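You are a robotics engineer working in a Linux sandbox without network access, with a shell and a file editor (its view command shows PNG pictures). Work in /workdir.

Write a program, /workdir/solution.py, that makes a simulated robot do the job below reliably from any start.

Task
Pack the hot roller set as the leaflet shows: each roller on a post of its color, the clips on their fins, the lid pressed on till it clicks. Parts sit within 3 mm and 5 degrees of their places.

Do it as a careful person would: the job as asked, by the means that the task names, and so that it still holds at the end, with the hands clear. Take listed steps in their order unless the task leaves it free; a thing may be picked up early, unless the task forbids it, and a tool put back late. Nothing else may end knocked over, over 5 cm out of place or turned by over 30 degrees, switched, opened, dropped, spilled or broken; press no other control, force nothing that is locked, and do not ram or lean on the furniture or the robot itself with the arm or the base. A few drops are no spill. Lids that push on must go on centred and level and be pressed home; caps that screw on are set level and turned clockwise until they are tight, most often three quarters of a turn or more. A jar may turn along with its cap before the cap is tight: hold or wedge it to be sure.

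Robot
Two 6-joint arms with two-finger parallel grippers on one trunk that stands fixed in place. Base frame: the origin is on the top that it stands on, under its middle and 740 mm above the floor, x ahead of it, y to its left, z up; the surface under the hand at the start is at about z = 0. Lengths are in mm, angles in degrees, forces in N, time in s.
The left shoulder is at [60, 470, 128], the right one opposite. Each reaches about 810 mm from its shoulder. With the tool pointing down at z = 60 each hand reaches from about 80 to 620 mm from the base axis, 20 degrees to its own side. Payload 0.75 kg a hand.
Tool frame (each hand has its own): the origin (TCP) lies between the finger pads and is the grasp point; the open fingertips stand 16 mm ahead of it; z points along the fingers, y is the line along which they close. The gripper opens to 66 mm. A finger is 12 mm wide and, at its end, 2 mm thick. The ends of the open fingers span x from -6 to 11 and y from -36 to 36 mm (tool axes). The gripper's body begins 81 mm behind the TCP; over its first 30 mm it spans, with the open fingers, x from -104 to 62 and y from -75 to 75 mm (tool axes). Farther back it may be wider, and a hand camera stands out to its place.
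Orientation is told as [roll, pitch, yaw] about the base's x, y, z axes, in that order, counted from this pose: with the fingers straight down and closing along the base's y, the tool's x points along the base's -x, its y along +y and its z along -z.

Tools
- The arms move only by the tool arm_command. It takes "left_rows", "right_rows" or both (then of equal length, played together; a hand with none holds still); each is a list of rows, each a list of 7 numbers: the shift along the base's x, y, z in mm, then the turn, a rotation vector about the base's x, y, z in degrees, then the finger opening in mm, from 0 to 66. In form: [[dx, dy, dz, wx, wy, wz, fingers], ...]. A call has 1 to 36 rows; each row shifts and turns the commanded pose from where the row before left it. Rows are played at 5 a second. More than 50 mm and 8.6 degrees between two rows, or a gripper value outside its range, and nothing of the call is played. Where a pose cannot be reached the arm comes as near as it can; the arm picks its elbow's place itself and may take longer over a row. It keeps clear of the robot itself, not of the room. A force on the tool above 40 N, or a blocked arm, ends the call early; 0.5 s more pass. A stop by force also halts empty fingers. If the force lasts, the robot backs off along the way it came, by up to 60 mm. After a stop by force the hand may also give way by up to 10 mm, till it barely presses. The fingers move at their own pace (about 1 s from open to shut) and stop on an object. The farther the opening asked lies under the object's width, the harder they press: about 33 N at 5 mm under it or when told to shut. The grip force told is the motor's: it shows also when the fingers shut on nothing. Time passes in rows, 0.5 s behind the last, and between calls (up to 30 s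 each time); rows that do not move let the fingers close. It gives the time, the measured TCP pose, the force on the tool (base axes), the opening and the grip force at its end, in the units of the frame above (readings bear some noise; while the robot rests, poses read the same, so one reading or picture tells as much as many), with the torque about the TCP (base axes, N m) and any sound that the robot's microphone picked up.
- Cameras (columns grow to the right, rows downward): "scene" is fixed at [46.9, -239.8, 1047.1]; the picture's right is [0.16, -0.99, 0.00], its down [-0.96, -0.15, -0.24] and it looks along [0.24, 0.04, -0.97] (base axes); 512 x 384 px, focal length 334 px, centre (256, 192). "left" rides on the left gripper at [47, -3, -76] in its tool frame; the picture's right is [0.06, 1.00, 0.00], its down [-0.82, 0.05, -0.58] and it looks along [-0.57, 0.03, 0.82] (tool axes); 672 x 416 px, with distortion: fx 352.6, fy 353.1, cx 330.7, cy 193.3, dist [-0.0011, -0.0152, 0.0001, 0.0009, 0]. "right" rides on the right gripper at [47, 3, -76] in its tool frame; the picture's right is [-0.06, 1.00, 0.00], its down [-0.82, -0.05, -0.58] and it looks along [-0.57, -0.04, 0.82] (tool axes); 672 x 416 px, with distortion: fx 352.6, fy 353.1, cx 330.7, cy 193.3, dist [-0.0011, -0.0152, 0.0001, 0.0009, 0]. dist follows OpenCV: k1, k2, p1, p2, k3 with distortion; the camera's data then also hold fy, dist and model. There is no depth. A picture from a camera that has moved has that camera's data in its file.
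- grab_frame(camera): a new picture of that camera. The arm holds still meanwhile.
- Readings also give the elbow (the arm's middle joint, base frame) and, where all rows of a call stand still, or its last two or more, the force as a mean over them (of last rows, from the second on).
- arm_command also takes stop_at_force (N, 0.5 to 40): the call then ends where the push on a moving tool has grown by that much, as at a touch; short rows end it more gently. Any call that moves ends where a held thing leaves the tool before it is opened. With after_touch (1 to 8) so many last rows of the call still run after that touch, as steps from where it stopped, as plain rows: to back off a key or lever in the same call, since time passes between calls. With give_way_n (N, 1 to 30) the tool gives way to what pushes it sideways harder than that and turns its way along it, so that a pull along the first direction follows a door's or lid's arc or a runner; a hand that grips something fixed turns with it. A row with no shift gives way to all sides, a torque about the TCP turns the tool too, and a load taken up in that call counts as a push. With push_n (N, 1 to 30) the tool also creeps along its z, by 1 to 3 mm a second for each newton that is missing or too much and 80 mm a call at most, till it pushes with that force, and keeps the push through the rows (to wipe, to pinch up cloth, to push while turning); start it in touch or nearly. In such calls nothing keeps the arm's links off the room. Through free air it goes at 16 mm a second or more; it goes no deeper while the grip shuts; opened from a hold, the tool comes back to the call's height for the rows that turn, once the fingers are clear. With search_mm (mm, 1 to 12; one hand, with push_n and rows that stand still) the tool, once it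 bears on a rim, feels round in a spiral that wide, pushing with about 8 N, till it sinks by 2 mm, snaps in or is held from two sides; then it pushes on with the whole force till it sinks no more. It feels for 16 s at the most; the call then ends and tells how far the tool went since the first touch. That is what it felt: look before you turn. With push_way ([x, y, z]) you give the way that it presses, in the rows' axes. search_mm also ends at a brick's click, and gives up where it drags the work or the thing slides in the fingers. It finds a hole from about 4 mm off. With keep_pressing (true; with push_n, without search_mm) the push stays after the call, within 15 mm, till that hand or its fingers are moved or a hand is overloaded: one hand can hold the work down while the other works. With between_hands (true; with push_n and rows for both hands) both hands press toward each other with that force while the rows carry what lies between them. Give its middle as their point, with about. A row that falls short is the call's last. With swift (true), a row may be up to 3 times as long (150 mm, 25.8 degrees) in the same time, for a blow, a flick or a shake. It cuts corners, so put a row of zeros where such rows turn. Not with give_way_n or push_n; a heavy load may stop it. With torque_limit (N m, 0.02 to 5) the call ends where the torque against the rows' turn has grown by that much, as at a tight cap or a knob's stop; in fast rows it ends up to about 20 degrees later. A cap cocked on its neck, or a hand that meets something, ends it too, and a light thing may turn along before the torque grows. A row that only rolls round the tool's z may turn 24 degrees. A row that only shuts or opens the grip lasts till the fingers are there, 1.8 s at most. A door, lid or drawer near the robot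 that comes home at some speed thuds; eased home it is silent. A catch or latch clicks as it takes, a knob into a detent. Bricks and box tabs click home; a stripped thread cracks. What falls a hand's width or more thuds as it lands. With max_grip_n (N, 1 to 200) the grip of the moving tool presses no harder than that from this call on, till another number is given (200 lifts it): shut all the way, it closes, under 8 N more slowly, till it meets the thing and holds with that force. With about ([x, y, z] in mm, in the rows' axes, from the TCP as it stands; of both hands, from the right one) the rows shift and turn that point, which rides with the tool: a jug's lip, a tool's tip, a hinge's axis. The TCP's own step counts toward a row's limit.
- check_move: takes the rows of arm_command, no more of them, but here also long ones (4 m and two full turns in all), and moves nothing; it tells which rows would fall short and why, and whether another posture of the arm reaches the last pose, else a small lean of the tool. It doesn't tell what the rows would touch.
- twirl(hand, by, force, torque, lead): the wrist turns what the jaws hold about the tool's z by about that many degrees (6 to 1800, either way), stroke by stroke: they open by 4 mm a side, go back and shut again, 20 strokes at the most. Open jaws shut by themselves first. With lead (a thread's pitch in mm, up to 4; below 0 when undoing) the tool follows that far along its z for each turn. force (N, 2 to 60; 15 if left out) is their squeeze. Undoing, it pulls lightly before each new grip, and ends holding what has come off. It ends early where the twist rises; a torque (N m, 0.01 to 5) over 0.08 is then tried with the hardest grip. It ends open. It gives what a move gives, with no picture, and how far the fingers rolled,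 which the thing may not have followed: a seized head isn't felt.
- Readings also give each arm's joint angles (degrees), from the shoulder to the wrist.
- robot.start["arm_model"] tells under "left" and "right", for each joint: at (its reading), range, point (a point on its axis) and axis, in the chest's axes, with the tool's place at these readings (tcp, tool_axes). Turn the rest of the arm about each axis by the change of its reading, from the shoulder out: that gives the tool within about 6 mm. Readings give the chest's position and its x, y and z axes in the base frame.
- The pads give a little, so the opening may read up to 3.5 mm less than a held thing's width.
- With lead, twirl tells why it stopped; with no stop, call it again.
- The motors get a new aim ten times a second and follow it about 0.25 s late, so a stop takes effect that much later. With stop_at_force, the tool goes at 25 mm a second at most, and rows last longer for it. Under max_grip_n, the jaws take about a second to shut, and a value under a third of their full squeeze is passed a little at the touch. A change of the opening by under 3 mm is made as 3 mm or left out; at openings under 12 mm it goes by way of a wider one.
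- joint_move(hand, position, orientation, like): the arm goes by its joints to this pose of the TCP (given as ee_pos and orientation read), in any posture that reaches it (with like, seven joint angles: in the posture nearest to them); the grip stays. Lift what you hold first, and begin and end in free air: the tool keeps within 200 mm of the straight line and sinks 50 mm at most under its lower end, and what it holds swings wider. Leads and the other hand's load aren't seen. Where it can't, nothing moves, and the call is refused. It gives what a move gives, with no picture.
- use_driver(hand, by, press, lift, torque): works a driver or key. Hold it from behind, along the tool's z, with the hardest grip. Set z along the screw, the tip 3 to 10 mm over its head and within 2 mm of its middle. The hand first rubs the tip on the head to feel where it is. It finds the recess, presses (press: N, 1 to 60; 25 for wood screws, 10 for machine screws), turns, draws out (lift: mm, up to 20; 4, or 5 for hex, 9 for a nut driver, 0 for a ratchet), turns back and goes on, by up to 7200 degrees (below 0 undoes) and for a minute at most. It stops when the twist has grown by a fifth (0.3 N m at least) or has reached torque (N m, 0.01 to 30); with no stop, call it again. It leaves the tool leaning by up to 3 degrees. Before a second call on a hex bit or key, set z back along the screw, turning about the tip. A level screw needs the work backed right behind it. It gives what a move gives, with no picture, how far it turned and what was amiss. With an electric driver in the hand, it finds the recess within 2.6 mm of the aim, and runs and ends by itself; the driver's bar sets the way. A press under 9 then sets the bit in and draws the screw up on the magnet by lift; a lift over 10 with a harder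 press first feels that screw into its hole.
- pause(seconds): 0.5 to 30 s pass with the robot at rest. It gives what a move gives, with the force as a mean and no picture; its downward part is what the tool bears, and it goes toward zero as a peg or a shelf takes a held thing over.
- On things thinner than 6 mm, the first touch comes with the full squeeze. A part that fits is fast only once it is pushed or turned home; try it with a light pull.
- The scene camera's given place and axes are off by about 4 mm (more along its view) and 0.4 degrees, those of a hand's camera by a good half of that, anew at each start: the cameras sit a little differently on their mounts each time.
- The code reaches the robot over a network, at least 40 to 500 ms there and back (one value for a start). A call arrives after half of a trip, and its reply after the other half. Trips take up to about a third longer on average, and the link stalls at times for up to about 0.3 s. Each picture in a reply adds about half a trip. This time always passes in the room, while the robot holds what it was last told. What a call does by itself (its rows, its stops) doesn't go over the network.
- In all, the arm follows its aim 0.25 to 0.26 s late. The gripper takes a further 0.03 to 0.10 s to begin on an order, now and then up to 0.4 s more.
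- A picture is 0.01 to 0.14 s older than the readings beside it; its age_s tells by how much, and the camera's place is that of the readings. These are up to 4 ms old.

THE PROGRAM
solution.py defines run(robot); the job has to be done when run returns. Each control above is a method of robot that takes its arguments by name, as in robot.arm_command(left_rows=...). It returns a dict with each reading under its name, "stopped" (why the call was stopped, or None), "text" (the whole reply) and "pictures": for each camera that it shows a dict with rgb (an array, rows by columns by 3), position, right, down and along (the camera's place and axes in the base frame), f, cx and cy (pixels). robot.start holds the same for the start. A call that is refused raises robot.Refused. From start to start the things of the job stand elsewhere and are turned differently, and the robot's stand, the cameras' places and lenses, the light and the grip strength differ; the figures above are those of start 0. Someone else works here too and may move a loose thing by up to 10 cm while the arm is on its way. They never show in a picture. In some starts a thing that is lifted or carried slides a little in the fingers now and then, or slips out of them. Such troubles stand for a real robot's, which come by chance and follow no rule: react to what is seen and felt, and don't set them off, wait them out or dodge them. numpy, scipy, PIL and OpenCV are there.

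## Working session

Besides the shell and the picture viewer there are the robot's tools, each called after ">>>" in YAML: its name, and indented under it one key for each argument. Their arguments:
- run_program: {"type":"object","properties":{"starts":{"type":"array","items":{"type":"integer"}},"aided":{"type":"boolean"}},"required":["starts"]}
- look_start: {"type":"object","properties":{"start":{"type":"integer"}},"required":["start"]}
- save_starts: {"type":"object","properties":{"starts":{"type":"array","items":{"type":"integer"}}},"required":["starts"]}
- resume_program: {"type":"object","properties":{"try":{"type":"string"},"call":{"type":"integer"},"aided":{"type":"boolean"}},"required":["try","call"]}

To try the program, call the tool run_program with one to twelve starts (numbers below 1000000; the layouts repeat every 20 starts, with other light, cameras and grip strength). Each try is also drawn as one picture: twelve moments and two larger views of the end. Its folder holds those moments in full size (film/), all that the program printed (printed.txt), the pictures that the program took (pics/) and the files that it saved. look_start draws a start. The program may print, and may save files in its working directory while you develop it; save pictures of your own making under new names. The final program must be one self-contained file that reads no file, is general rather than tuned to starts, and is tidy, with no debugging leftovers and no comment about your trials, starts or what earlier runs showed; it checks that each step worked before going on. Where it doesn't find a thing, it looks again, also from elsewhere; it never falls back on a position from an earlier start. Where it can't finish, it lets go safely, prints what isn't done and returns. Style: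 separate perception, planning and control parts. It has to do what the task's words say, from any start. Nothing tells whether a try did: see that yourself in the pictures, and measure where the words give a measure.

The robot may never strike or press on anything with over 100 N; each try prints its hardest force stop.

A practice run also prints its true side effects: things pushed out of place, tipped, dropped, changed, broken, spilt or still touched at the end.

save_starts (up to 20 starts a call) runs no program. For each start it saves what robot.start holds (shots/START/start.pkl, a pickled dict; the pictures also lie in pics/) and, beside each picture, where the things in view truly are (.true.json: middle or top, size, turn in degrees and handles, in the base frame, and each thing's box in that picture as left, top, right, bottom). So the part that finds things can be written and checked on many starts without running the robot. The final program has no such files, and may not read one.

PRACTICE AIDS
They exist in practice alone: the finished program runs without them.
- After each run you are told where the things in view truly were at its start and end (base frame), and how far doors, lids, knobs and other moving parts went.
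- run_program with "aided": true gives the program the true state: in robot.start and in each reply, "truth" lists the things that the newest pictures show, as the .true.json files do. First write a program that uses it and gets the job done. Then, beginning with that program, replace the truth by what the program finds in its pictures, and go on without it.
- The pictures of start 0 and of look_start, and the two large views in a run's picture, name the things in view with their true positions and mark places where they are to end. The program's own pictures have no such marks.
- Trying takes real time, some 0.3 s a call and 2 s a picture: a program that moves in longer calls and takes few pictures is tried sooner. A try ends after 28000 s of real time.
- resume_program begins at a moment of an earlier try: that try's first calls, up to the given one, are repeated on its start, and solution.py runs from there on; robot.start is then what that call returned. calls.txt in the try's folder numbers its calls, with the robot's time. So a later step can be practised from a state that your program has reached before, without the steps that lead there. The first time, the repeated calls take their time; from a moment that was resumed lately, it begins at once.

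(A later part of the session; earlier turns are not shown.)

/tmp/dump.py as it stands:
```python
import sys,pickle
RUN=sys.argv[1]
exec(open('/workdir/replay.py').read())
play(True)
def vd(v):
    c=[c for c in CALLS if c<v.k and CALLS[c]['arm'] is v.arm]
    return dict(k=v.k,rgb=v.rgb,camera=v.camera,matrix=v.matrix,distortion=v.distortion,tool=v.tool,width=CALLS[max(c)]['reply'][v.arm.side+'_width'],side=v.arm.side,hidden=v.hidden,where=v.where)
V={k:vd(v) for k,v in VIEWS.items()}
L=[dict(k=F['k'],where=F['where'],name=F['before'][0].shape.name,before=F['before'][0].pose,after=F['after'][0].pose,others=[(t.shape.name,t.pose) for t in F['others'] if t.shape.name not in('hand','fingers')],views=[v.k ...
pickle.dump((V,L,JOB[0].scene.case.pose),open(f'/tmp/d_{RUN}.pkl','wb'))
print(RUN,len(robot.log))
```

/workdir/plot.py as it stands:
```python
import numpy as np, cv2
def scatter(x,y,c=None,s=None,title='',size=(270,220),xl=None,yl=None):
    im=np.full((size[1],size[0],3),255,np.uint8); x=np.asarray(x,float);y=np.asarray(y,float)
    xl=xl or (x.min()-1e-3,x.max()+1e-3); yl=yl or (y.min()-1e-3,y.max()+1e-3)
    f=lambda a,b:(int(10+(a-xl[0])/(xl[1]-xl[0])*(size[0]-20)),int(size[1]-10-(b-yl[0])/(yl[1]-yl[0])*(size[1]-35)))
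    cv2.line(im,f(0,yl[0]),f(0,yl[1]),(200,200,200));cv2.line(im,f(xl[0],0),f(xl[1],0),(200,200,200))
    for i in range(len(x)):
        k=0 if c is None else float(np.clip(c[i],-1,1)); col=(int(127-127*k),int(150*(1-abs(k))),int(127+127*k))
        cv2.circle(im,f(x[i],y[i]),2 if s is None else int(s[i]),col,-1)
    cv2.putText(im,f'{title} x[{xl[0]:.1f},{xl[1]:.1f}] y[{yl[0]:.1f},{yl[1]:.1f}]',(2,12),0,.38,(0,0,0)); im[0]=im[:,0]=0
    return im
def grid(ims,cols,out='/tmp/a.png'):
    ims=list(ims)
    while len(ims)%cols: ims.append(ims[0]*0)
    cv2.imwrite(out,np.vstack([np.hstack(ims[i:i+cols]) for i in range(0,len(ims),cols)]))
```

```bash
cd /workdir && cat src/40_planning.py src/50_control.py
```

```text
# ==================================================================================================
# Planning
# ==================================================================================================

TRAVEL_HEIGHT = 138.0                 # of the lowest point of a hand and its load; clear of all that stands
PLACING_LEAN = 36.0                   # the most that a hand leans while it puts a thing in its place
DETOUR_COST = 7.0                     # of setting a thing down on its way, in the units of an arm's strain


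class Obstacles:
    """What a hand has to keep clear of."""

    def __init__(self, things, bench):
        self.cloud, self.bench = np.vstack([apply(thing.pose, thing.shape.skin) for thing in things]), bench
        self.rooms = {}

    def room(self, tool, opening):
        """How near the hand comes to the things, and how near to the bench."""
        key = (round(opening), *(tool[:3].round(2).ravel() + 0.0))
        if key not in self.rooms:
            hand = hand_shape(round(opening))
            cloud = apply(inverse(tool), self.cloud)
            cloud = cloud[((hand.points.min(0) - 20 < cloud) & (cloud < hand.points.max(0) + 20)).all(1)]
            corners = apply(inverse(self.bench.pose) @ tool, hand.points)
            self.rooms[key] = (min(solid.distances(cloud).min(initial=20) for solid in hand.solids),
                               min(corners[:, 2].min(), *(solid.distances(corners).min() for solid in BENCH.solids)))
        return self.rooms[key]

    def tightness(self, tool, width):
        """The cost of having the hand there, shut on a thing so wide."""
        beside, under = self.room(tool, width)
        return (max(14 - beside, 0) / 5) ** 2 + (max(6 - under, 0) / 3) ** 2 if beside > 3.5 and under > 1.5 else np.inf

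    def opening(self, tool, width):
        """How far the fingers may open there."""
        return width + 2 * float(np.clip(self.room(tool, width)[0] / 2, 2.5, 10))


@dataclass
class Transfer:
    """One pick and place."""
    cost: float
    arm: object
    thing: Thing
    grip: np.ndarray                  # the tool's pose in the thing's frame
    width: float
    goal: np.ndarray
    slot: Slot = None                 # None where the thing is only set down on its way


def leans(tools):
    return np.degrees(np.arccos(np.clip(-tools[..., 2, 2], -1, 1)))


def effort(arm, tools, lowest):
    """The cost of these tool poses, and of lifting from them a thing whose lowest point is so high."""
    above = tools.copy()
    above[..., 2, 3] += TRAVEL_HEIGHT - lowest
    return np.maximum(arm.kinematics.strain(tools), arm.kinematics.strain(above)) + (leans(tools) / 30) ** 2


def grips_on(thing):
    """The tool poses, in the thing's frame, that take it with the jaws about level, and their holds."""
    grips, holds = [], []
    up = thing.pose[2, :3]
    for hold in thing.shape.holds:
        if abs(up @ hold.across) < (0.2 if thing.shape in ROLLERS.values() else 0.5):
            down = unit(hold.across * (up @ hold.across) - up)
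            for lean in range(-45, 61, 5):
                axes = np.column_stack([np.cross(hold.across, down), hold.across, down]) @ about_y(-lean)
                for short in (0, 4, 7):
                    grips.append(pose(axes, hold.point - axes @ (PAD + short * UP)))
                    holds.append(Hold(hold.point, hold.across, hold.width, hold.cost + short / 3))
    return np.array(grips), holds


def plan_transfer(thing, goals, arms, obstacles, most_lean=90.0):
    """The easiest way for one hand to take the thing to one of the goals, or None."""
    grips, holds = grips_on(thing)
    if not holds or not goals:
        return None
    picks, places = thing.pose @ grips, np.array(goals)[:, None] @ grips
    costs = np.array([0.5 * effort(arm, picks, thing.lowest) + [hold.cost for hold in holds]
                      + effort(arm, places, Thing(thing.shape, goals[0]).lowest) for arm in arms])
    costs[:, leans(places) > most_lean] = np.inf
    best, enough = None, len(obstacles.rooms) + 120
    for index in np.argsort(costs, axis=None):
        a, g, k = np.unravel_index(index, costs.shape)
        cost, limit, width = costs[a, g, k], best.cost if best else np.inf, holds[k].width
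        if cost >= limit or (best and len(obstacles.rooms) > enough):
            break
        cost += obstacles.tightness(picks[k], width)
        if cost < limit:
            cost += obstacles.tightness(places[g, k], width)
        if cost < limit:
            best = Transfer(cost, arms[a], thing, grips[k], width, goals[g])
    return best


def plan_placing(arm, goals, obstacles):
    """Which of the goals the held thing is easiest put at, as it sits in the hand; None if none will do."""
    def cost(goal):
        tool = arm.putting(goal)
        strain = effort(arm, tool, Thing(arm.load.shape, goal).lowest)
        if strain == np.inf:
            return strain
        return strain + obstacles.tightness(tool, arm.load_width) + length(turn_of(tool @ inverse(arm.tool))) / 30
    best = min(goals, key=cost, default=None)
    return best if goals and cost(best) < np.inf else None


def slot_goals(case, slot):
    """The poses in which a thing fills the slot."""
    step = 15 if slot.shape in ROLLERS.values() else 180
    return [case.pose @ pose(about_z(yaw), slot.place) for yaw in range(0, 360, step)]


def room_at(spot, shape, others):
    """The gap that a thing of this shape leaves around itself there, however it is turned."""
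    return min(np.linalg.norm((apply(other.pose, other.shape.skin) - spot)[:, :2], axis=1).min()
               for other in others) - shape.radius


def free_spots(thing, spots, others, count):
    """The spots nearest to the thing that have most room around them."""
    def crowding(spot):
        room = room_at(spot, thing.shape, others)
        return np.inf if room < 8 else max(55 - room, 0) + 0.05 * length(spot - thing.middle)
    ranked = sorted((crowding(spot), k) for k, spot in enumerate(spots))
    return [spots[k] for cost, k in ranked[:count] if cost < np.inf]


def resting_goals(shape, spots, rests):
    return [resting(shape, about_z(yaw) @ rest, spot).pose for spot in spots for rest in rests for yaw in range(0, 360, 30)]


def plan_step(thing, slot, scene, arms):
    """The next transfer that brings the thing nearer to its slot, or None.

    If no hand can well take it straight there, it is stood upright where both hands reach it; if
    that cannot be done either, it is first laid where and how it can be stood up.
    """
    others = scene.things(but=thing)
    obstacles = Obstacles(others, scene.bench)
    upright, *lying = [rest for rest, _ in thing.shape.rests[:-1]] or [np.eye(3)]

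    def detour(start, goals, penalty):
        transfer = plan_transfer(start, goals, arms, obstacles)
        if transfer:
            transfer.cost += penalty
        return transfer

    direct = plan_transfer(thing, slot_goals(scene.case, slot), arms, obstacles, PLACING_LEAN)
    if direct:
        direct.slot = slot
    shared = scene.shared_spots()
    waiting = thing.tilt < 30 and min(length((spot - thing.middle)[:2]) for spot in shared) < 25
    if (direct and direct.cost < DETOUR_COST) or waiting or thing.shape is LID:
        return direct
    shared, spare = free_spots(thing, shared, others, 3), free_spots(thing, scene.spare_spots(), others, 5)
    if thing.tilt < 30:
        return cheapest(direct, detour(thing, resting_goals(thing.shape, shared, [upright]), DETOUR_COST))
    standing = resting_goals(thing.shape, shared + spare, [upright])
    stand_up = detour(thing, standing, DETOUR_COST)
    if stand_up:
        return stand_up
    handy = [goal for goal in resting_goals(thing.shape, spare[:1], lying) if detour(Thing(thing.shape, goal), standing, 0)]
    return detour(thing, handy, 3 * DETOUR_COST)


def cheapest(*transfers):
    return min(filter(None, transfers), key=lambda transfer: transfer.cost, default=None)


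def lowest_point(tool, load=None):
    lowest = apply(tool, hand_shape(FULL_OPENING).points)[:, 2].min()
    return min(lowest, Thing(load.shape, tool @ load.pose).lowest) if load else lowest


def lifted(tool, load=None, height=TRAVEL_HEIGHT):
    return raised(tool, max(height - lowest_point(tool, load), 0))


def centred(held, grip):
    """The pose that a thing takes in the tool's frame once the jaws have squared and centred it."""
    point = apply(grip, PAD)
    squared = pose(turn_onto(held[:3, :3] @ grip[:3, 1], [0, 1, 0]) @ held[:3, :3])
    return shifted(squared, apply(held, point) * [1, 0, 1] - apply(squared, point))


def plan_view(arm, point, distance, obstacles, swing=0, lean=10):
    """A tool pose whose camera looks at the point from about so far, or None.

    swing is the wished angle between the line of sight and the line from the shoulder.
    """
    radial = heading(point - arm.kinematics.shoulder)
    choices = [(s, l) for s in range(-90, 91, 15) for l in range(-30, 56, 5)]
    axes = [tool_axes(radial + s, l) for s, l in choices]
    tools = np.array([lifted(pose(each, point - each @ (CAMERA + distance * SIGHT))) for each in axes])
    costs = 0.5 * arm.kinematics.strain(tools) + [((s - swing) / 20) ** 2 + ((l - lean) / 10) ** 2 for s, l in choices]
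    for k in np.argsort(costs):
        if costs[k] < np.inf and min(obstacles.room(tools[k], FULL_OPENING)) > 15:
            return tools[k]
    return None


def plan_close_view(axes, point, obstacles):
    """The nearest pose with these axes from which the hand's camera sees the point, well clear of everything."""
    for distance in range(170, 320, 10):
        tool = pose(axes, point - axes @ (CAMERA + distance * CLOSE_SIGHT))
        if min(obstacles.room(raised(tool, -15), FULL_OPENING)) > 12:
            break
    return tool


def plan_hover(tool, load, point):
    """A pose on the way to the tool's one, high up, from where the camera sees the point past the load."""
    hover = raised(lifted(tool, load), 10)
    sight, camera = hover[:3, :3] @ CLOSE_SIGHT, apply(hover, CAMERA)
    aim = camera + sight * (point[2] - camera[2]) / min(sight[2], -0.6)
    return shifted(hover, (point - aim) * [1, 1, 0])


def plan_path(kinematics, start, goal, load):
    """Poses that lead up from the start, across at a safe height, and down to the goal."""
    first, last = lifted(start, load), lifted(goal, load)
    ends = kinematics.joints(np.array([first, last]))
    hump = min(length(last[:3, 3] - first[:3, 3]) / 12, 25)
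    across = [lifted(kinematics.forward(ends[0] + share * (ends[1] - ends[0])), load,
                     TRAVEL_HEIGHT + hump * np.sin(np.pi * share)) for share in np.linspace(0, 1, 21)[1:-1]]
    return [first, *across, last, goal]


def pace(path, shift, spin):
    """Poses along the path, at most so many mm and degrees apart, starting and ending gently."""
    legs = [max(length(b[:3, 3] - a[:3, 3]) / shift, length(turn_of(b[:3, :3] @ a[:3, :3].T)) / spin, 1e-6)
            for a, b in zip(path, path[1:])]
    ends, count = np.r_[0, np.cumsum(legs)], 1
    while True:
        steps = np.minimum(1, 0.4 * np.minimum(np.arange(count) + 1, 0.8 * (count - np.arange(count))))
        if steps.sum() >= ends[-1]:
            break
        count += 1
    marks = np.interp(np.cumsum(steps) * ends[-1] / steps.sum(), ends, np.arange(len(path)))
    return [between(path[k], path[k + 1], mark - k) for mark in marks for k in [min(int(mark), len(path) - 2)]]


# ==================================================================================================
# Control
# ==================================================================================================

class Setback(Exception):
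    """A step that did not work, and can be tried anew."""


def softness(joints):
    """How far the arm's weight bends each joint, and how far friction lets it trail its command."""
    upper, fore = np.sin(np.radians(np.cumsum(joints[1:3])))
    weight = upper + 0.7 * fore
    return (np.array([0, 1.1 * weight, 0.44 * fore, 0, 0, 0]),
            np.array([0.16, 0.39 + 0.67 * abs(weight), 0.42, 0.1, 0.24, 0.18]))


def rows_along(commands, opening):
    """The rows that lead through these poses, none of them too long."""
    rows = []
    for first, last in zip(commands, commands[1:]):
        shift, spin = (last - first)[:3, 3], turn_of(last[:3, :3] @ first[:3, :3].T)
        count = int(max(length(shift) / 49, length(spin) / 8.4)) + 1
        rows += [[*(np.r_[shift, spin] / count).round(4).tolist(), float(opening)]] * count
    return rows


class Arm:
    """One arm. Poses given to it and told by it are true ones, by its calibration.

    Every move starts from the last reading, so that going to the same goal again makes up for what
    was missing.
    """

    def __init__(self, robot, side):
        self.robot, self.side = robot, side
        self.kinematics = Kinematics(robot.start["arm_model"][side], np.array(robot.start["chest position"]))
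        self.calibration, self.balance = Calibration(self.kinematics), np.ones(3)
        self.lead, self.opening = np.zeros(6), FULL_OPENING         # lead: of each joint's command over the joint
        self.load, self.load_width = None, 0.0                      # the thing held, posed in the tool's frame
        self.clicked = False
        self.note(robot.start)
        self.mount = inverse(self.read) @ View(robot.start["pictures"][side]).camera

    def note(self, reply):
        axes = Rotation.from_euler("xyz", reply[f"{self.side}_orientation"], degrees=True).as_matrix()
        self.read = pose(axes @ POINTING_DOWN, reply[f"{self.side}_ee_pos"])
        self.width = reply[f"{self.side}_width"]
        self.listen(reply)

    def listen(self, reply):
        self.clicked |= any(word in str(reply.get("heard")) for word in ("snap", "click"))

    @property
    def tool(self):
        return self.calibration.true_pose(self.read)

    @property
    def fingers(self):
        return Thing(fingers_shape(round(self.width)), self.tool)

    @property
    def carried(self):
        return Thing(self.load.shape, self.tool @ self.load.pose)

    @property
    def holding(self):
        return self.load is not None and self.width > 6

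    def putting(self, goal):
        """The tool's pose that has the held thing at the goal."""
        return goal @ inverse(self.load.pose)

    def look(self):
        reply = self.robot.grab_frame(camera=self.side)
        self.listen(reply)
        view = View(reply["pictures"][self.side], self.balance)
        self.read = view.camera @ inverse(self.mount)
        view.camera = self.calibration.camera(self.kinematics.joints(self.read), self.mount)
        hidden = paint(view, [self.fingers])
        if self.load:
            hidden |= paint(view, [self.carried], "dark" if self.load.shape is LID else None)
        view.hidden = grown(hidden, 6)
        return view

    def send(self, rows, **options):
        """Play the rows. Gives why they were stopped, or None."""
        for start in range(0, len(rows), 36):
            reply = self.robot.arm_command(**{f"{self.side}_rows": rows[start:start + 36]}, **options)
            self.note(reply)
            if self.load and (not self.holding or "left the tool" in str(reply["stopped"])):
                raise Setback(f"the {self.load.shape.name} slipped out of the hand")
            if reply["stopped"]:
                return reply["stopped"]
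        return None

    def follow(self, goals, shift, spin, opening=None, **options):
        """Go through these poses, leading each joint by its sag and slack. Gives why it was stopped, or None."""
        self.opening = self.opening if opening is None else min(opening, FULL_OPENING)
        path = pace([self.read, *map(self.calibration.read_pose, goals)], shift, spin)
        joints, commands = self.kinematics.joints(np.array([self.read, *path])), []
        steps = np.diff(joints, axis=0, prepend=joints[:1])
        for now, step in zip(joints, steps):
            sag, slack = softness(now)
            self.lead = np.clip(self.lead + 12 * step, -slack, slack)
            commands.append(self.kinematics.forward(now - sag + self.lead))
        stopped = self.send(rows_along(commands, self.opening), **options)
        reached = self.kinematics.joints(self.read)
        _, slack = softness(reached)
        pulled = (steps * (reached - joints[0]) >= 0).all(0) & (abs(reached - joints[0]) > 0.5)
        self.lead = np.clip(0 if stopped else self.lead + ~pulled * (joints[-1] - reached), -slack, slack)
        return stopped

    def go(self, *goals, opening=None, shift=25, spin=6):
        """Go through these poses in straight lines."""
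        stopped = self.follow(goals, shift, spin, opening)
        if stopped:
            raise Setback(f"the {self.side} arm was {stopped}")

    def travel(self, goal, opening=None):
        """Go there over the top of everything."""
        self.go(*plan_path(self.kinematics, self.tool, goal, self.load), opening=opening, shift=42, spin=7.5)

    def feel(self, goal, force=9, shift=5):
        """Go slowly toward the goal till something pushes back with this force. Tells whether it did."""
        return bool(self.follow([goal], shift, 2, stop_at_force=force))

    def miss(self, goal, point):
        """How far this point of the tool's frame is from where the goal has it."""
        return apply(goal, point) - apply(self.tool, point)

    def grip(self, opening):
        self.opening = min(opening, FULL_OPENING)
        self.send([[0, 0, 0, 0, 0, 0, float(self.opening)]] * 2)
```

```bash
cd /workdir && cat src/60_job.py; cat hook.py
```

```text
# ==================================================================================================
# The job
# ==================================================================================================

CALIBRATION_LOOKS = ((-40, 15, 290), (0, 0, 230), (35, 25, 260), (0, 30, 370), (0, 35, 230), (25, 5, 220))
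NEAR_PLACES = ((-150, -60), (20, -200), (20, -340), (-150, -250))
FAR_PLACES = ((-60, -470), (100, -450), (120, -150), (0, 0), (-280, -200), (-280, -40), (-280, 120), (-150, 250),
              (100, 130), (0, 400))
LID_PLACES = ((0, 260), (-100, 260), (0, 380), (0, 130), (0, 0), (-140, 100), (0, -200))
NUDGES = ((0, 0), (0, 0), (2, 0), (-2, 0), (0, 2), (0, -2))


class Job:
    def __init__(self, robot):
        self.left, self.right = self.arms = Arm(robot, "left"), Arm(robot, "right")
        self.shoulders = [arm.kinematics.shoulder for arm in self.arms]
        self.scene, self.active = None, None

    # ---- Looking ---------------------------------------------------------------------------------

    def other(self, arm):
        return self.left if arm is self.right else self.right

    def obstacles(self, but=None):
        return Obstacles(self.scene.things(but), self.scene.bench)

    def park(self, arm):
        rest = pose(tool_axes(0, 0), [*arm.kinematics.shoulder[:2] + [240, 0], 260])
        arm.travel(pose(arm.tool[:3, :3], rest[:3, 3]) if arm.load else rest)

    def use(self, arm):
        """Give the bench to this arm."""
        if arm is not self.active:
            self.park(self.other(arm))
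            self.active = arm

    def look_at(self, arm, point, distance, swing=0, lean=10):
        tool = plan_view(arm, point, distance, self.obstacles(), swing, lean)
        if tool is None:
            raise Setback(f"the {arm.side} hand cannot look there")
        self.use(arm)
        arm.travel(tool, FULL_OPENING)
        return arm.look()

    def look_over(self, x, y, distance):
        """Look down at this place, given from the middle of the board, with the hand of its side."""
        point = self.scene.bench.pose[:3, 3] + [x, y, 35]
        return self.look_at(self.left if point[1] > 70 else self.right, point, distance, 0, 0)

    def find_case(self):
        for arm, y in ((self.left, 60), (self.right, -60), (self.left, 220), (self.right, -220)):
            self.scene = Scene(self.shoulders, pose(place=[360, y, BOARD_TOP + DECK_HEIGHT]))
            case, share = search_case(self.look_at(arm, self.scene.case.middle, 380))
            if share > 0.25:
                self.scene = Scene(self.shoulders, case)
                return
        raise Setback("the case is nowhere to be seen")

    def calibrate(self):
        """Look at the case from several postures of each arm, to learn how their readings are off."""
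        sightings = []
        for arm, way in ((self.left, -1), (self.right, 1)):
            for swing, lean, distance in CALIBRATION_LOOKS:
                view = self.look_at(arm, self.scene.case.middle + 20 * UP, distance, way * swing, lean)
                case = Thing(CASE, align_colours(view, [self.scene.case], 70) @ self.scene.case.pose)
                fit = fit_outlines([view], [case], [], (4, 4, 4, 20, 20, 20), reaches=(10, 8, 6, 4, 3, 2, 2))
                if fit.share > 0.6 and fit.edges > 250:
                    case.pose = fit.motion @ case.pose
                    arm.balance = arm.balance * white_balance(view, case)
                    sightings.append(sighting(arm.calibration, arm.kinematics.joints(arm.read), arm.mount,
                                              view, case.pose, fit))
            if sum(seen.calibration is arm.calibration for seen in sightings) < 4:
                raise Setback(f"the {arm.side} camera does not show the case well")
        case, misfits = calibrate(sightings, self.scene.case.pose)
        self.scene = Scene(self.shoulders, case)
        if (misfits > 4).sum() > 1:
            raise Setback("the views of the case do not agree")

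    def refind_case(self, arm):
        """Look for a case that has been moved."""
        for distance, swing in ((330, 0), (400, 25), (400, -25)):
            if self.scene.locate_case(self.look_at(arm, self.scene.case.middle, distance, swing)):
                return
        raise Setback("the case is nowhere to be seen")

    def seek(self, shape):
        """Look at one place after another where such a thing may be; yields after each look."""
        for x, y in LID_PLACES if shape is LID else NEAR_PLACES + FAR_PLACES:
            self.update(shape, [self.look_over(x, y, 370)])
            yield

    def update(self, shape, views):
        (self.scene.update_lid if shape is LID else self.scene.update)(views)

    def survey(self):
        """Get to know the case, the arms' errors, the parts and the lid."""
        for last in (False, False, True):
            try:
                self.find_case()
                self.calibrate()
                break
            except Setback:
                if last:
                    raise
        for x, y in NEAR_PLACES:
            self.scene.update([self.look_over(x, y, 380)])
        any(self.scene.loose_of(LID) for _ in self.seek(LID))

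    # ---- Taking ----------------------------------------------------------------------------------

    def choose(self, slot):
        """The easiest next step toward filling the slot."""
        for _ in chain([None], self.seek(slot.shape)):
            plan = cheapest(*(plan_step(thing, slot, self.scene, self.arms) for thing in self.scene.loose_of(slot.shape)))
            if plan:
                return plan
        raise Setback(f"no {slot.shape.name} is within reach")

    def inspect(self, plan, slot):
        """Look at the thing from afar and from close by, and plan again by what is seen."""
        arm, scene = plan.arm, self.scene
        views = [self.look_at(arm, plan.thing.middle, 200 + slot.shape.radius, lean=5)]
        for close in (False, True):
            if close:
                arm.travel(plan_close_view((plan.thing.pose @ plan.grip)[:3, :3], plan.thing.middle, self.obstacles()))
                views.append(arm.look())
            self.update(slot.shape, views)
            near = [thing for thing in scene.loose_of(slot.shape)
                    if length(thing.middle - plan.thing.middle) < (20 if close else 60)]
            if not near:
                raise Setback(f"the {slot.shape.name} is no longer where it was")
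            thing = min(near, key=lambda thing: length(thing.middle - plan.thing.middle))
            scene.refine(thing, views)
            plan = plan_step(thing, slot, scene, [arm])
            if not plan:
                raise Setback(f"the {slot.shape.name} cannot be taken as it lies")
        return plan

    def pick(self, plan):
        arm, thing = plan.arm, plan.thing
        tool = thing.pose @ plan.grip
        around = [other.highest for other in self.scene.things() if length(other.middle - thing.middle) < 90]
        clear = max(around) + 12 - lowest_point(tool)
        if length((arm.tool - tool)[:2, 3]) > 130:
            arm.travel(lifted(tool))
        opening = self.obstacles(thing).opening(tool, plan.width)
        arm.go(raised(tool, clear + 25), raised(tool, clear + 8), opening=opening, shift=35)
        if not self.scene.confirm(thing, arm.look()):
            raise Setback(f"the {thing.shape.name} is no longer where it was")
        tool = thing.pose @ plan.grip
        arm.go(raised(tool, clear))
        for height in (8, 0, 0, 0):
            if length(arm.miss(tool, PAD) * [1, 1, 0.5]) > 1.7 and arm.feel(raised(tool, height)):
                if arm.miss(tool, PAD)[2] < -6:
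                    raise Setback(f"something is in the way of taking the {thing.shape.name}")
                break
        arm.load_width = plan.width
        arm.grip(0)
        if abs(arm.width - plan.width + 2) > 5:
            raise Setback(f"the fingers missed the {thing.shape.name}")
        arm.load = Thing(thing.shape, centred(inverse(arm.tool) @ thing.pose, plan.grip))
        self.scene.loose.remove(thing)

    def measure_load(self, arm):
        """See how the thing sits in the hand. Gives the view."""
        view = arm.look()
        seen, share = fit_held(view, arm.carried, arm.fingers, self.scene.packed())
        arm.load.pose = inverse(arm.tool) @ seen
        if share < 0.3:
            raise Setback(f"the {arm.load.shape.name} does not show well in the hand")
        return view

    # ---- Putting ---------------------------------------------------------------------------------

    def release(self, arm):
        """Open the fingers as far as there is room, and draw them up."""
        arm.load, opening = None, self.obstacles().opening(arm.tool, max(arm.load_width, arm.width))
        arm.grip(opening)
        arm.go(raised(arm.tool, np.clip(TRAVEL_HEIGHT + 15 - lowest_point(arm.tool), 20, 50)), shift=20)

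    def seat(self, arm, slot, goal):
        """Lower the held thing into its slot and press it home; where it catches, try again a little aside."""
        scene, local = self.scene, inverse(self.scene.case.pose) @ goal

        def tool_at(height, nudge=(0, 0)):
            return arm.putting(scene.case.pose @ shifted(local, [*nudge, height]))

        def height():
            return (inverse(scene.case.pose) @ arm.carried.pose - local)[2, 3]

        top, arm.clicked = max(TRAVEL_HEIGHT - goal[2, 3], slot.entry + 40), False
        for nudge in NUDGES:
            arm.go(tool_at(top + 8), tool_at(top - 8), shift=35)
            arm.feel(tool_at(slot.entry + 24, nudge))
            if not scene.confirm_case(self.measure_load(arm)):
                raise Setback("the case is no longer where it was")
            for step in (15, 8, 5):
                aim = tool_at(slot.entry + step, nudge)
                if step > 5 or length(arm.miss(aim, arm.load.pose[:3, 3])[:2]) > 1:
                    arm.feel(aim)
            for force in (slot.force, slot.force + 8):
                arm.feel(tool_at(-10 - 1.6 * force, nudge), force, 4)
                if arm.clicked if slot is LID_SLOT else height() < 3.5:
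                    return
                if slot is not LID_SLOT and height() > slot.entry - 3:
                    break
            print(slot.name, "caught", round(height(), 1))
            arm.go(raised(arm.tool, slot.entry + 15 - height()))
        raise Setback(f"the {slot.shape.name} does not go home")

    def insert(self, arm, slot, goal):
        """Put the held thing in its slot."""
        scene = self.scene
        arm.travel(plan_hover(arm.putting(goal), arm.load, scene.case.middle))
        if not scene.locate_case(self.measure_load(arm)):
            self.refind_case(self.other(arm))
            self.use(arm)
        goal = plan_placing(arm, slot_goals(scene.case, slot), self.obstacles())
        if goal is None:
            raise Setback(f"the {slot.shape.name} cannot be put in as it sits in the hand")
        arm.travel(lifted(arm.putting(goal), arm.load, TRAVEL_HEIGHT + 8))
        self.seat(arm, slot, goal)
        self.release(arm)
        scene.filled.append(slot)
        if slot is not LID_SLOT:
            self.check([slot], arm)

    def check(self, slots, arm):
        """Look whether these things sit in their slots; those that do not count as loose again."""
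        scene = self.scene
        middle = np.mean([scene.seated(slot).middle for slot in slots], axis=0)
        for swing in (0, 35, -35):
            view = self.look_at(arm, middle, 190 + slots[0].shape.radius + 3 * len(slots), swing)
            if scene.locate_case(view):
                slots = [slot for slot in slots if not scene.sits_right(slot, view)]
            if not slots:
                return
            print("doubt", [slot.name for slot in slots])
        scene.filled = [slot for slot in scene.filled if slot not in slots]
        scene.loose += [scene.seated(slot) for slot in slots]
        self.update(slots[0].shape, [view])
        raise Setback(f"the {slots[0].shape.name} does not sit right")

    def set_down(self, arm, goal):
        """Set the held thing down on the bench."""
        scene, thing = self.scene, Thing(arm.load.shape, goal)
        arm.travel(plan_hover(arm.putting(goal), arm.load, thing.middle))
        scene.update([self.measure_load(arm)])
        if room_at(thing.middle, thing.shape, scene.things()) < 0:
            raise Setback(f"the place for the {thing.shape.name} is taken")
        arm.travel(arm.putting(raised(goal, 75)))
        arm.go(arm.putting(raised(goal, 30)))
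        self.measure_load(arm)
        arm.feel(arm.putting(raised(goal, 12)))
        arm.feel(arm.putting(raised(goal, -12)), 5, 3)
        self.release(arm)
        scene.loose.append(thing)

    def free_hand(self):
        """After a setback: set down what a hand still holds, or look where it has fallen."""
        scene = self.scene
        for arm in self.arms:
            if arm.holding:
                shape = arm.load.shape
                self.use(arm)
                arm.go(lifted(arm.tool, arm.load))
                spots = scene.lid_spots() if shape is LID else scene.shared_spots() + scene.spare_spots()
                spots = free_spots(arm.carried, spots, scene.things(), 12)
                goals = (plan_placing(arm, resting_goals(shape, spots, [rest]), self.obstacles()) for rest, _ in shape.rests)
                goal = next((goal for goal in goals if goal is not None), None)
                if goal is None:
                    raise Setback(f"there is no room to set the {shape.name} down")
                self.set_down(arm, goal)
            elif not arm.opening:
                fallen = arm.load and arm.carried
                self.release(arm)
                if fallen:
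                    self.update(fallen.shape, [self.look_at(arm, np.r_[fallen.middle[:2], 30], 380, 0, 0)])

    def fill(self, slot):
        """Get a thing of the right kind into the slot, in as many steps and tries as it takes."""
        for _ in range(12):
            try:
                self.free_hand()
                if slot in self.scene.filled:
                    return
                plan = self.inspect(self.choose(slot), slot)
                self.pick(plan)
                if plan.slot:
                    self.insert(plan.arm, slot, plan.goal)
                else:
                    self.set_down(plan.arm, plan.goal)
            except Setback as setback:
                print(f"{slot.name}: {setback}")

    def missing(self, slots):
        return [slot for slot in slots if not self.scene or slot not in self.scene.filled]

    def do(self):
        self.survey()
        for _ in range(3):
            for slot in self.missing(SLOTS):
                self.fill(slot)
            if self.missing(SLOTS):
                return
            try:
                self.check(SLOTS, self.left)
            except Setback as setback:
                print(f"On a last look, {setback}")
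            else:
                return self.fill(LID_SLOT)

    def finish(self):
        """Let go of everything, take the hands away and tell what is not done."""
        for step in (self.free_hand, *(partial(self.park, arm) for arm in self.arms)):
            try:
                step()
            except Setback as setback:
                print(setback)
        missing = self.missing(SLOTS + [LID_SLOT])
        print("Not in place: " + ", ".join(slot.name for slot in missing) if missing else "The set is packed and shut.")


def run(robot):
    job = Job(robot)
    try:
        job.do()
    except (Setback, robot.Refused) as reason:
        print(f"Cannot go on: {reason}")
    job.finish()


# ---- development hook (not part of the final program) ----
import pickle, time, traceback


class Recorder:
    def __init__(self, robot):
        self.robot, self.start, self.log, self.Refused, self.t = robot, robot.start, [], robot.Refused, 0.0

    def __getattr__(self, name):
        def call(**args):
            try:
                reply = getattr(self.robot, name)(**args)
            except self.robot.Refused as e:
                self.log.append((name, args, {"refused": str(e)}))
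                raise
            kept = dict(reply)
            kept["pictures"] = {c: dict(p, rgb=cv2.imencode(".png", p["rgb"])[1]) for c, p in reply.get("pictures", {}).items()}
            self.log.append((name, args, kept))
            self.t = reply.get("time", self.t)
            return reply
        return call


_run = run


def run(robot):
    rec = Recorder(robot)
    try:
        DEV(rec) if "DEV" in globals() else _run(rec)
    except Exception:
        print(traceback.format_exc()[-700:])
    finally:
        pickle.dump((robot.start, rec.log), open("log.pkl", "wb"))
        print("calls", len(rec.log), "t", rec.t, "cpu", round(time.process_time()))
```

```bash
cd /workdir && cat replay.py dump.py t.sh dev.py; ls runs | tail -15; ls runs/012_start130; head -c 3000 runs/012_start130/calls.txt; cat runs/012_start130/printed.txt | head -30
```

```text
"""exec after setting RUN (and optionally CURRENT=True): replays a try; fills LOOKS_, CALLS, FITS"""
import pickle,sys,glob,copy,io,contextlib
sys.path.insert(0,'/workdir')
exec(open('/workdir/dev.py').read())
_src=open(f'/workdir/runs/{RUN}/solution.py').read()
if globals().get('CURRENT'): _src=''.join(open(f).read() for f in sorted(glob.glob('/workdir/src/[1-6]*.py')))+_src[_src.index('\n\n# ---- development hook'):]
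exec(compile(_src,'sol','exec'))
class End(BaseException): pass
class Fake:
    class Refused(Exception): pass
    def __init__(s): s.start,s.log=pickle.load(open(f'/workdir/runs/{RUN}/log.pkl','rb')); s.k=0; s.t=0
    def __getattr__(s,name):
        def call(**a):
            if s.k>=min(len(s.log),globals().get('UPTO',9999)): raise End()
            n,args,r=s.log[s.k]; s.k+=1
            if n!=name or (n=='grab_frame' and a!=args): print('DIVERGED at',s.k,name,n); raise End()
            if 'refused' in r: raise s.Refused(r['refused'])
            r=dict(r); r['pictures']={c:dict(p,rgb=cv2.imdecode(p['rgb'],1)) for c,p in r['pictures'].items()}; s.t=r.get('time',s.t); s.last=r; s.args=args
            return r
        return call
robot=Fake(); VIEWS={}; CALLS={}; FITS=[]; JOB=[]; STACK=[]
def wrap_(owner,name,after=None,before=None):
    f=owner[name] if isinstance(owner,dict) else getattr(owner,name)
    def g(*a,**k):
        if before: before(*a,**k)
        STACK.append(name)
        try: r=f(*a,**k)
        finally: STACK.pop()
        if after: after(r,*a,**k)
        return r
    owner.__setitem__(name,g) if isinstance(owner,dict) else setattr(owner,name,g)
def _look(v,arm): v.k=robot.k; v.arm=arm; v.tool=arm.tool; v.where='/'.join(STACK); VIEWS[robot.k]=v
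wrap_(Arm,'look',_look)
AIM=[None]
def _aim(arm,goals,*a,**k): AIM[0]=goals[-1]
wrap_(Arm,'follow',None,_aim)
def _send(r,arm,rows,**o):
    CALLS[robot.k]=dict(arm=arm,aim=AIM[0],read=arm.read.copy(),tool=arm.tool,reply=robot.last,where='/'.join(x for x in STACK if x not in('follow','rest')),n=len(rows),load=arm.carried if arm.load else None,o=o); AIM[0]=None
wrap_(Arm,'send',_send)
def _fit(f,views,things,others,*a,**k): FITS.append(dict(k=robot.k,fit=f,views=views,before=[Thing(t.shape,t.pose.copy()) for t in things],after=[Thing(t.shape,f.motion@t.pose) for t in things],others=[Thing(t.shape,t.pose.copy()) for t in others],where='/'.join(STACK)))
wrap_(globals(),'fit_outlines',_fit)
wrap_(Job,'__init__',lambda r,j,*a:JOB.append(j))
for _c in(Job,Arm,Scene):
    for _n,_f in list(vars(_c).items()):
        if callable(_f) and _n not in('__init__','look','send','do','note','follow','use','fill','seek','missing','putting','miss','seated','packed','things','loose_of','ground','in_bounds'): wrap_(_c,_n)
def play(quiet=False):
    try:
        with contextlib.redirect_stdout(io.StringIO() if quiet else sys.stdout): DEV(robot) if 'DEV' in globals() else _run(robot)
    except End: pass
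def show_fit(F,zoom=1):
    v=F['views'][-1]; im=overlay(v,F['before'],F['others'],zoom,(255,0,0)); im=overlay(v,F['after'],F['others'],zoom,(255,255,0),im)
    im=np.ascontiguousarray(im[::-1,::-1,::-1]); cv2.putText(im,f"{F['k']} {F['where'].split('/')[-1]} {F['fit'].edges} {F['fit'].share:.2f}",(5,18),0,.6,(0,255,0),2); return im
def show_view(k,things=(),scale=1):
    im=np.ascontiguousarray(overlay(VIEWS[k],list(things))[::-1,::-1,::-1]); im=cv2.resize(im,None,fx=scale,fy=scale,interpolation=cv2.INTER_AREA); cv2.putText(im,f"{k} {VIEWS[k].where}",(5,18),0,.55,(0,255,0),2); return im
def list_fits(a=0,b=9999):
    for F in FITS:
        if a<=F['k']<=b: print(F['k'],F['where'],F['before'][0].shape.name,F['fit'].edges,round(F['fit'].share,2),'rot',turn_of(F['fit'].motion).round(1),'d',(F['after'][0].middle-F['before'][0].middle).round(1),'at',F['after'][0].middle.round(1))
def list_calls(a=0,b=9999,only=''):
    for k,c in CALLS.items():
        if a<=k<=b and only in c['where']:
            arm=c['arm']; r=c['reply']; s=arm.side; q=arm.kinematics.joints(c['read']); Rq=about_z(q[0])
            e='' if c['aim'] is None else f"err {(Rq.T@(c['tool']-c['aim'])[:3,3]).round(1)} {length(turn_of(c['tool']@inverse(c['aim']))):.1f}"
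            print(k,f"{r['time']:.0f}",s[0],c['where'][-20:],c['n'],'tcp',c['tool'][:3,3].round().astype(int),e,'F',np.round(r[s+'_ft_force']).astype(int),'w',r[s+'_width'],('foot '+str(c['load'].pose[:3,3].round(1))) if c['load'] else '',r.get('heard',''),(r['stopped'] or '')[:60])
"""dump.py RUN: replays a try; writes /tmp/d_RUN.pkl and /tmp/t_RUN.txt (calls, fits and prints in order)"""
import sys,pickle
RUN=sys.argv[1]
exec(open('/workdir/replay.py').read())
import builtins
PR=[]
_print=builtins.print
def _p(*a,**k): PR.append((robot.k,' '.join(map(str,a))))
print=_p
SNAP=[]
def _snap(r,job,*a,**k):
    s=job.scene; SNAP.append(dict(k=robot.k,case=s.case.pose.copy(),bench=s.bench.pose.copy(),loose=[(t.shape.name,t.pose.copy()) for t in s.loose],filled=[x.name for x in s.filled]))
wrap_(Job,'update',_snap)
def _plan(r,job,plan,*a,**k): _p('PLAN',plan.arm.side,plan.thing.shape.name,plan.thing.middle.round(1),'tilt',round(plan.thing.tilt),'slot',plan.slot and plan.slot.name,'cost',round(plan.cost,1),'pad',apply(plan.grip,PAD).round(),'across',plan.grip[:3,1].round(1),'lean',round(float(leans(plan.thing.pose@plan.grip))),round(float(leans(plan.goal@plan.grip))))
wrap_(Job,'pick',None,lambda job,plan:_plan(None,job,plan))
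try: DEV(robot) if 'DEV' in globals() else _run(robot)
except End: pass
print=_print
def vd(v):
    c=[c for c in CALLS if c<v.k and CALLS[c]['arm'] is v.arm]
    return dict(k=v.k,rgb=v.rgb.astype(np.float16),camera=v.camera,matrix=v.matrix,distortion=v.distortion,tool=v.tool,width=CALLS[max(c)]['reply'][v.arm.side+'_width'],side=v.arm.side,hidden=v.hidden,where=v.where)
V={k:vd(v) for k,v in VIEWS.items()}
FITS=[F for i,F in enumerate(FITS) if not(F['before'][0].shape.colour=='clear' and i+1<len(FITS) and FITS[i+1]['before'][0].shape.colour=='clear')]
L=[dict(k=F['k'],where=F['where'],name=F['before'][0].shape.name,before=F['before'][0].pose,after=F['after'][0].pose,also=[(t.shape.name,t.pose) for t in F['after'][1:]],others=[(t.shape.name,t.pose) for t in F['others'] if t.shape.name not in('hand','fingers')],views=[v.k for v in F['views']],share=F['fit'].share,edges=F['fit'].edges) for F in FITS]
pickle.dump((V,L,JOB[0].scene.case.pose),open(f'/tmp/d_{RUN}.pkl','wb'))
pickle.dump((SNAP,{a.side:a.calibration.values for a in JOB[0].arms}),open(f'/tmp/s_{RUN}.pkl','wb'))
lines=[]
for k,c in CALLS.items():
    arm=c['arm']; r=c['reply']; s=arm.side
    e='' if c['aim'] is None else f"err {(c['tool']-c['aim'])[:3,3].round(1)} {length(turn_of(c['tool']@inverse(c['aim']))):.1f}"
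    lines.append((k,0,' '.join(map(str,[k,s[0],c['where'][-16:],c['n'],'tcp',c['tool'][:3,3].round().astype(int),e,'F',np.round(r[s+'_ft_force']).astype(int),'w',r[s+'_width'],('foot '+str(c['load'].pose[:3,3].round(1))+' t%.1f'%c['load'].tilt) if c['load'] else '',r.get('heard',''),('STOP' if 'force' in (r['stopped'] or '') else (r['stopped'] or '')[:60])]))))
for F in FITS: lines.append((F['k'],1,' '.join(map(str,[F['k'],'  fit','/'.join(F['where'].split('/')[-3:]),F['before'][0].shape.name,F['fit'].edges,round(F['fit'].share,2),'rot',turn_of(F['fit'].motion).round(1),'d',(F['after'][0].middle-F['before'][0].middle).round(1),'at',F['after'][0].middle.round(1)]))))
for k,t in PR: lines.append((k,2,f'{k} >>> {t}'))
import re
open(f'/tmp/t_{RUN}.txt','w').write('\n'.join(re.sub(r' +',' ',l[2]).replace('[ ','[').replace(' ]',']') for l in sorted(lines,key=lambda l:l[:2]))+'\n')
print(RUN,len(robot.log))
#!/bin/sh
# t.sh RUN a b: the lines of a replayed try
awk -v a=$2 -v b=$3 '$1>=a && $1<=b' /tmp/t_$1.txt
import glob,pickle,sys
for _f in sorted(glob.glob('/workdir/src/[1-6]*.py')): exec(compile(open(_f).read(),_f,'exec'))
sys.path.insert(0,'/workdir')
from plot import *
np.set_printoptions(precision=2,suppress=True,linewidth=200)
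def read_pose_of(r,h): return pose(Rotation.from_euler('xyz',r[h+'_orientation'],degrees=True).as_matrix()@POINTING_DOWN,r[h+'_ee_pos'])
def overlay(view,things,others=(),zoom=1,col=(255,255,0),im=None):
    im=cv2.resize(view.rgb.clip(0,255).astype(np.uint8),None,fx=zoom,fy=zoom,interpolation=cv2.INTER_CUBIC) if im is None else im
    for t in things:
        P,n,so=outline(view,t,3/zoom); uv=view.project(P); k=view.shows(uv,0)
        if not k.any(): continue
        met,_=trace(view,(uv-.7*n)[k],list(things)+list(others))
        for u in uv[k][met==so[k]]: cv2.circle(im,tuple(np.round((u+.5)*zoom-.5).astype(int)),0,col,-1)
    return im
def old_run(run):
    """calibrated views of an exploration run"""
    log=pickle.load(open(f'/workdir/runs/{run}/log.pkl','rb')); st=log[0][1]
    cal={h:Calibration(Kinematics(st['arm_model'][h],st['chest position'])) for h in('left','right')}
    V=[]
    for tag,h,T,r,g in log[1:]:
        if g is None: continue
        c=list(g['pictures'])[0]; v=View(g['pictures'][c]); v.tag=tag; v.hand=c; v.r=r
        Tt=read_pose_of(r,c); v.q=cal[c].kinematics.joints(Tt); v.mount=inverse(Tt)@v.camera; v.cal=cal[c]
        v.hidden=grown(paint(v,[Thing(fingers_shape(round(r[c+'_width'])),Tt)]),6); V.append(v)
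    S=[];case=None
    for v in V:
        if v.tag!='cal': continue
        if case is None: case,sc=search_case(v); print('search',case[:3,3],heading(case[:3,0]),sc)
        c=Thing(CASE,case); c.pose=align_colours(v,[c])@c.pose
        f=fit_outlines([v],[c],[],[4,4,4,20,20,20],reaches=(10,8,6,4,3,2,2)); c.pose=f.motion@c.pose
        S.append(sighting(v.cal,v.q,v.mount,v,c.pose,f)); print(f.edges,round(f.share,2),end=' | ')
    case,mis=calibrate(S,case); print('\ncase',case[:3,3],heading(case[:3,0]),mis)
    for v in V: v.camera=v.cal.camera(v.q,v.mount)
    return V,Thing(CASE,case),st,cal
import json
def truth_things(n):
    out=[]
    seen=set()
    for f in sorted(glob.glob(f'/workdir/shots/{n%20}/pics/*.true.json')):
        for t in json.load(open(f))['things']:
            k=(t['name'],tuple(t['centre']))
            if k in seen: continue
            seen.add(k); c=np.array(t['centre'],float)
            sh={'large hot roller':ROLLERS['teal'],'medium hot roller':ROLLERS['purple'],'small hot roller':ROLLERS['pink'],'roller clip':CLIP,'roller case lid':LID}.get(t['name'])
            if sh is None: continue
            th=Thing(sh,pose(about_z(t['yaw']+90),c-sh.middle)); th.t=t; out.append(th)
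    return out
def crop(view,thing,things,size=260,others=(),draw=True):
    uv=view.project(apply(thing.pose,thing.shape.points)); c=(uv.min(0)+uv.max(0))/2; half=(uv.max(0)-uv.min(0)).max()*.65+4; z=size/2/half
    M=np.array([[z,0,size/2-z*c[0]],[0,z,size/2-z*c[1]]]); im=cv2.warpAffine(view.rgb,M,(size,size),flags=cv2.INTER_CUBIC).clip(0,255); im=(255*(im/255)**.75).astype(np.uint8)
    for t in (things if draw else []):
        P,n,so=outline(view,t,5/z); u=view.project(P); k=view.shows(u,0)
        if not k.any(): continue
        met,_=trace(view,(u-.7*n)[k],list(things)+list(others))
        for p in u[k][met==so[k]]: cv2.circle(im,tuple(np.round(p*z+M[:,2]).astype(int)),0,(255,255,0),-1)
    return np.ascontiguousarray(im[::-1,::-1,::-1])
def hull_dist(px,corners):
    h=cv2.convexHull(corners.astype(np.float32))[:,0].astype(float); s=np.roll(h,-1,0)-h; L=np.linalg.norm(s,axis=1); k=L>1e-4; n=s[k,::-1]*[1,-1]/L[k,None]
    return ((px[:,None]-h[k])*n).sum(2).max(1)
def fit_shape(views,build,p,free,T0,others=(),reaches=(4,3,3,2,2),cam=.4,prior=3.):
    """fit shape parameters, pose (x y z yaw) and small camera shifts"""
    x=np.zeros(len(free)+4+2*len(views)); p0=dict(p); C0=[v.camera.copy() for v in views]
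    def mk(x):
        q=dict(p0); q.update({k:p0[k]+x[i] for i,k in enumerate(free)}); n=len(free)
        for j,v in enumerate(views): v.camera=C0[j]@pose(place=[*x[n+4+2*j:n+6+2*j],0])
        return q,Thing(build(q),pose(about_z(x[n+3])@T0[:3,:3],T0[:3,3]+x[n:n+3]))
    for R in reaches:
        q,t=mk(x); obs=[]
        for v in views:
            P,n,off=find_edges(v,[t],list(others),R); k=~np.isnan(off); P,n,off=P[k],n[k],off[k]; uv=v.project(P)
            met,_=trace(v,uv-.7*n,[t]); obs.append([(uv+n*off[:,None])[met==s] for s in t.shape.solids])
        def res(x):
            q,t=mk(x); r=[hull_dist(o,v.project(apply(t.pose,s.points))) for v,ob in zip(views,obs) for s,o in zip(t.shape.solids,ob) if len(o)]
            return np.r_[np.concatenate(r),x[:len(free)]/prior,x[len(free)+4:]/cam]
        def jac(x):
            r=res(x); return np.column_stack([(res(x+.05*e)-r)/.05 for e in np.eye(len(x))])
        s=least_squares(res,x,jac,loss='cauchy',f_scale=.6,max_nfev=4); x=s.x
    q,t=mk(x); print({k:round(float(q[k]),1) for k in free},'pose',t.pose[:3,3],round(heading(t.pose[:3,0]),1),'n',len(s.fun),'med',np.median(abs(s.fun)).round(2))
    return q,t
def mkview(d):
    v=View(dict(rgb=np.zeros((8,8,3),np.uint8),f=1,cx=0,cy=0,right=[1,0,0],down=[0,1,0],along=[0,0,1],position=[0,0,0]))
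    v.rgb=d['rgb'].astype(np.float32); v.size=np.array(v.rgb.shape[1::-1]); v.matrix=d['matrix']; v.distortion=d['distortion']; v.camera=d['camera'].copy()
    v.hidden=np.zeros(v.rgb.shape[:2],bool); v.colours=v.sort_colours(); v.tool=d['tool']; v.width=d['width']; v.k=d['k']; v.side=d['side']; return v
def shape_named(n): return {s.name:s for s in [*PARTS,CASE,LID,ARM_BASE]}[n]
def load_dump(run):
    V,L,case=pickle.load(open(f'/tmp/d_{run}.pkl','rb')); C={}
    def view(k):
        if k not in C: C[k]=mkview(V[k]); C[k].hidden=V[k]['hidden'].copy(); C[k].where=V[k]['where']
        return C[k]
    for l in L: l['O']=[Thing(shape_named(n),p) for n,p in l['others']]
    return view,L,case,V
def joint_fit(samples,build,p,free,reaches=(4,3,2),prior=1.,sig=None):
    """samples: (views, pose, others, spread6); shared shape parameters, a pose step for each"""
    n=len(free); x=np.zeros(n); Y=np.zeros((len(samples),6))
    def shape(x): return build({**p,**{k:p[k]+x[i] for i,k in enumerate(free)}})
    def placed(sh,s,y): return Thing(sh,nudged(s[1],y,apply(s[1],sh.middle)))
    for R in reaches:
        sh=shape(x); OB=[]
        for s,y in zip(samples,Y):
            t=placed(sh,s,y); ob=[]
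            for v in s[0]:
                P,nn,off=find_edges(v,[t],list(s[2]),R); k=~np.isnan(off); P,nn,off=P[k],nn[k],off[k]; uv=v.project(P)
                met=trace(v,uv-.7*nn,[t])[0] if k.any() else np.zeros(0,object); ob.append([(uv+nn*off[:,None])[met==so] for so in sh.solids])
            OB.append(ob)
        def res(sh,i,y):
            t=placed(sh,samples[i],y); return np.concatenate([np.zeros(0)]+[hull_dist(o,v.project(apply(t.pose,so.points))) for v,ob in zip(samples[i][0],OB[i]) for so,o in zip(sh.solids,ob) if len(o)])
        for it in range(2):
            sh=shape(x); shs=[shape(x+.05*e) for e in np.eye(n)]; H=np.eye(n)/prior**2; g=-x/prior**2; back=[]; E=[]
            for i,s in enumerate(samples):
                r=res(sh,i,Y[i]); A=np.column_stack([(res(z,i,Y[i])-r)/.05 for z in shs]); B=np.column_stack([(res(sh,i,Y[i]+.05*e)-r)/.05 for e in np.eye(6)])
                w=.1/(1+(r/.7)**2); Pm=np.diag(1/np.array(s[3],float)**2); D=np.linalg.inv(B.T@(B*w[:,None])+Pm); C=A.T@(B*w[:,None]); gb=-B.T@(w*r)-Pm@Y[i]
                H=H+A.T@(A*w[:,None])-C@D@C.T; g=g-A.T@(w*r)-C@D@gb; back.append((D,C,gb)); E.append(abs(r))
            dx=np.linalg.solve(H,g); x=x+dx
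            for i,(D,C,gb) in enumerate(back): Y[i]+=D@(gb-C.T@dx)
    q={**p,**{k:round(float(p[k]+x[i]),2) for i,k in enumerate(free)}}; print(q,'sd',np.sqrt(np.diag(np.linalg.inv(H))),'med',np.median(np.concatenate(E)).round(2),len(samples))
    return q,[placed(shape(x),s,y) for s,y in zip(samples,Y)],Y
011_start104
011_start106
011_start107
012_start120
012_start121
012_start122
012_start123
012_start124
012_start125
012_start126
012_start127
012_start128
012_start129
012_start130
012_start131
pics
printed.txt
solution.py
teal roller 1: the right arm was stopped in row 8 (right hand): the force on the tool passed its limit at 40 N (the readings are from after the stop); the commanded pose is now the measured one
teal roller 1: the fingers missed the teal roller
teal roller 1: the left arm was stopped in row 7 (left hand): the arm was blocked; the commanded pose is now the measured one
teal roller 1: the fingers missed the teal roller
teal roller 1: the left arm was stopped in row 5 (left hand): the arm was blocked; the commanded pose is now the measured one
teal roller 1: the fingers missed the teal roller
teal roller 1: the left arm was stopped in row 5 (left hand): the arm was blocked; the commanded pose is now the measured one
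teal roller 1: the fingers missed the teal roller
teal roller 1: the left arm was stopped in row 5 (left hand): the arm was blocked; the commanded pose is now the measured one
teal roller 1: the fingers missed the teal roller
teal roller 1: the left arm was stopped in row 5 (left hand): the arm was blocked; the commanded pose is now the measured one
teal roller 1: the fingers missed the teal roller
teal roller 2: the left arm was stopped in row 5 (left hand): the arm was blocked; the commanded pose is now the measured one
teal roller 2: the fingers missed the teal roller
teal roller 2: the teal roller cannot be taken as it lies
teal roller 2: the teal roller is no longer where it was
teal roller 3: the teal roller cannot be taken as it lies
teal roller 3: the case is no longer where it was
purple roller 1 caught 45.3
purple roller 1 caught 44.2
purple roller 1 caught 44.9head: cannot open 'runs/012_start130/calls.txt' for reading: No such file or directory
```

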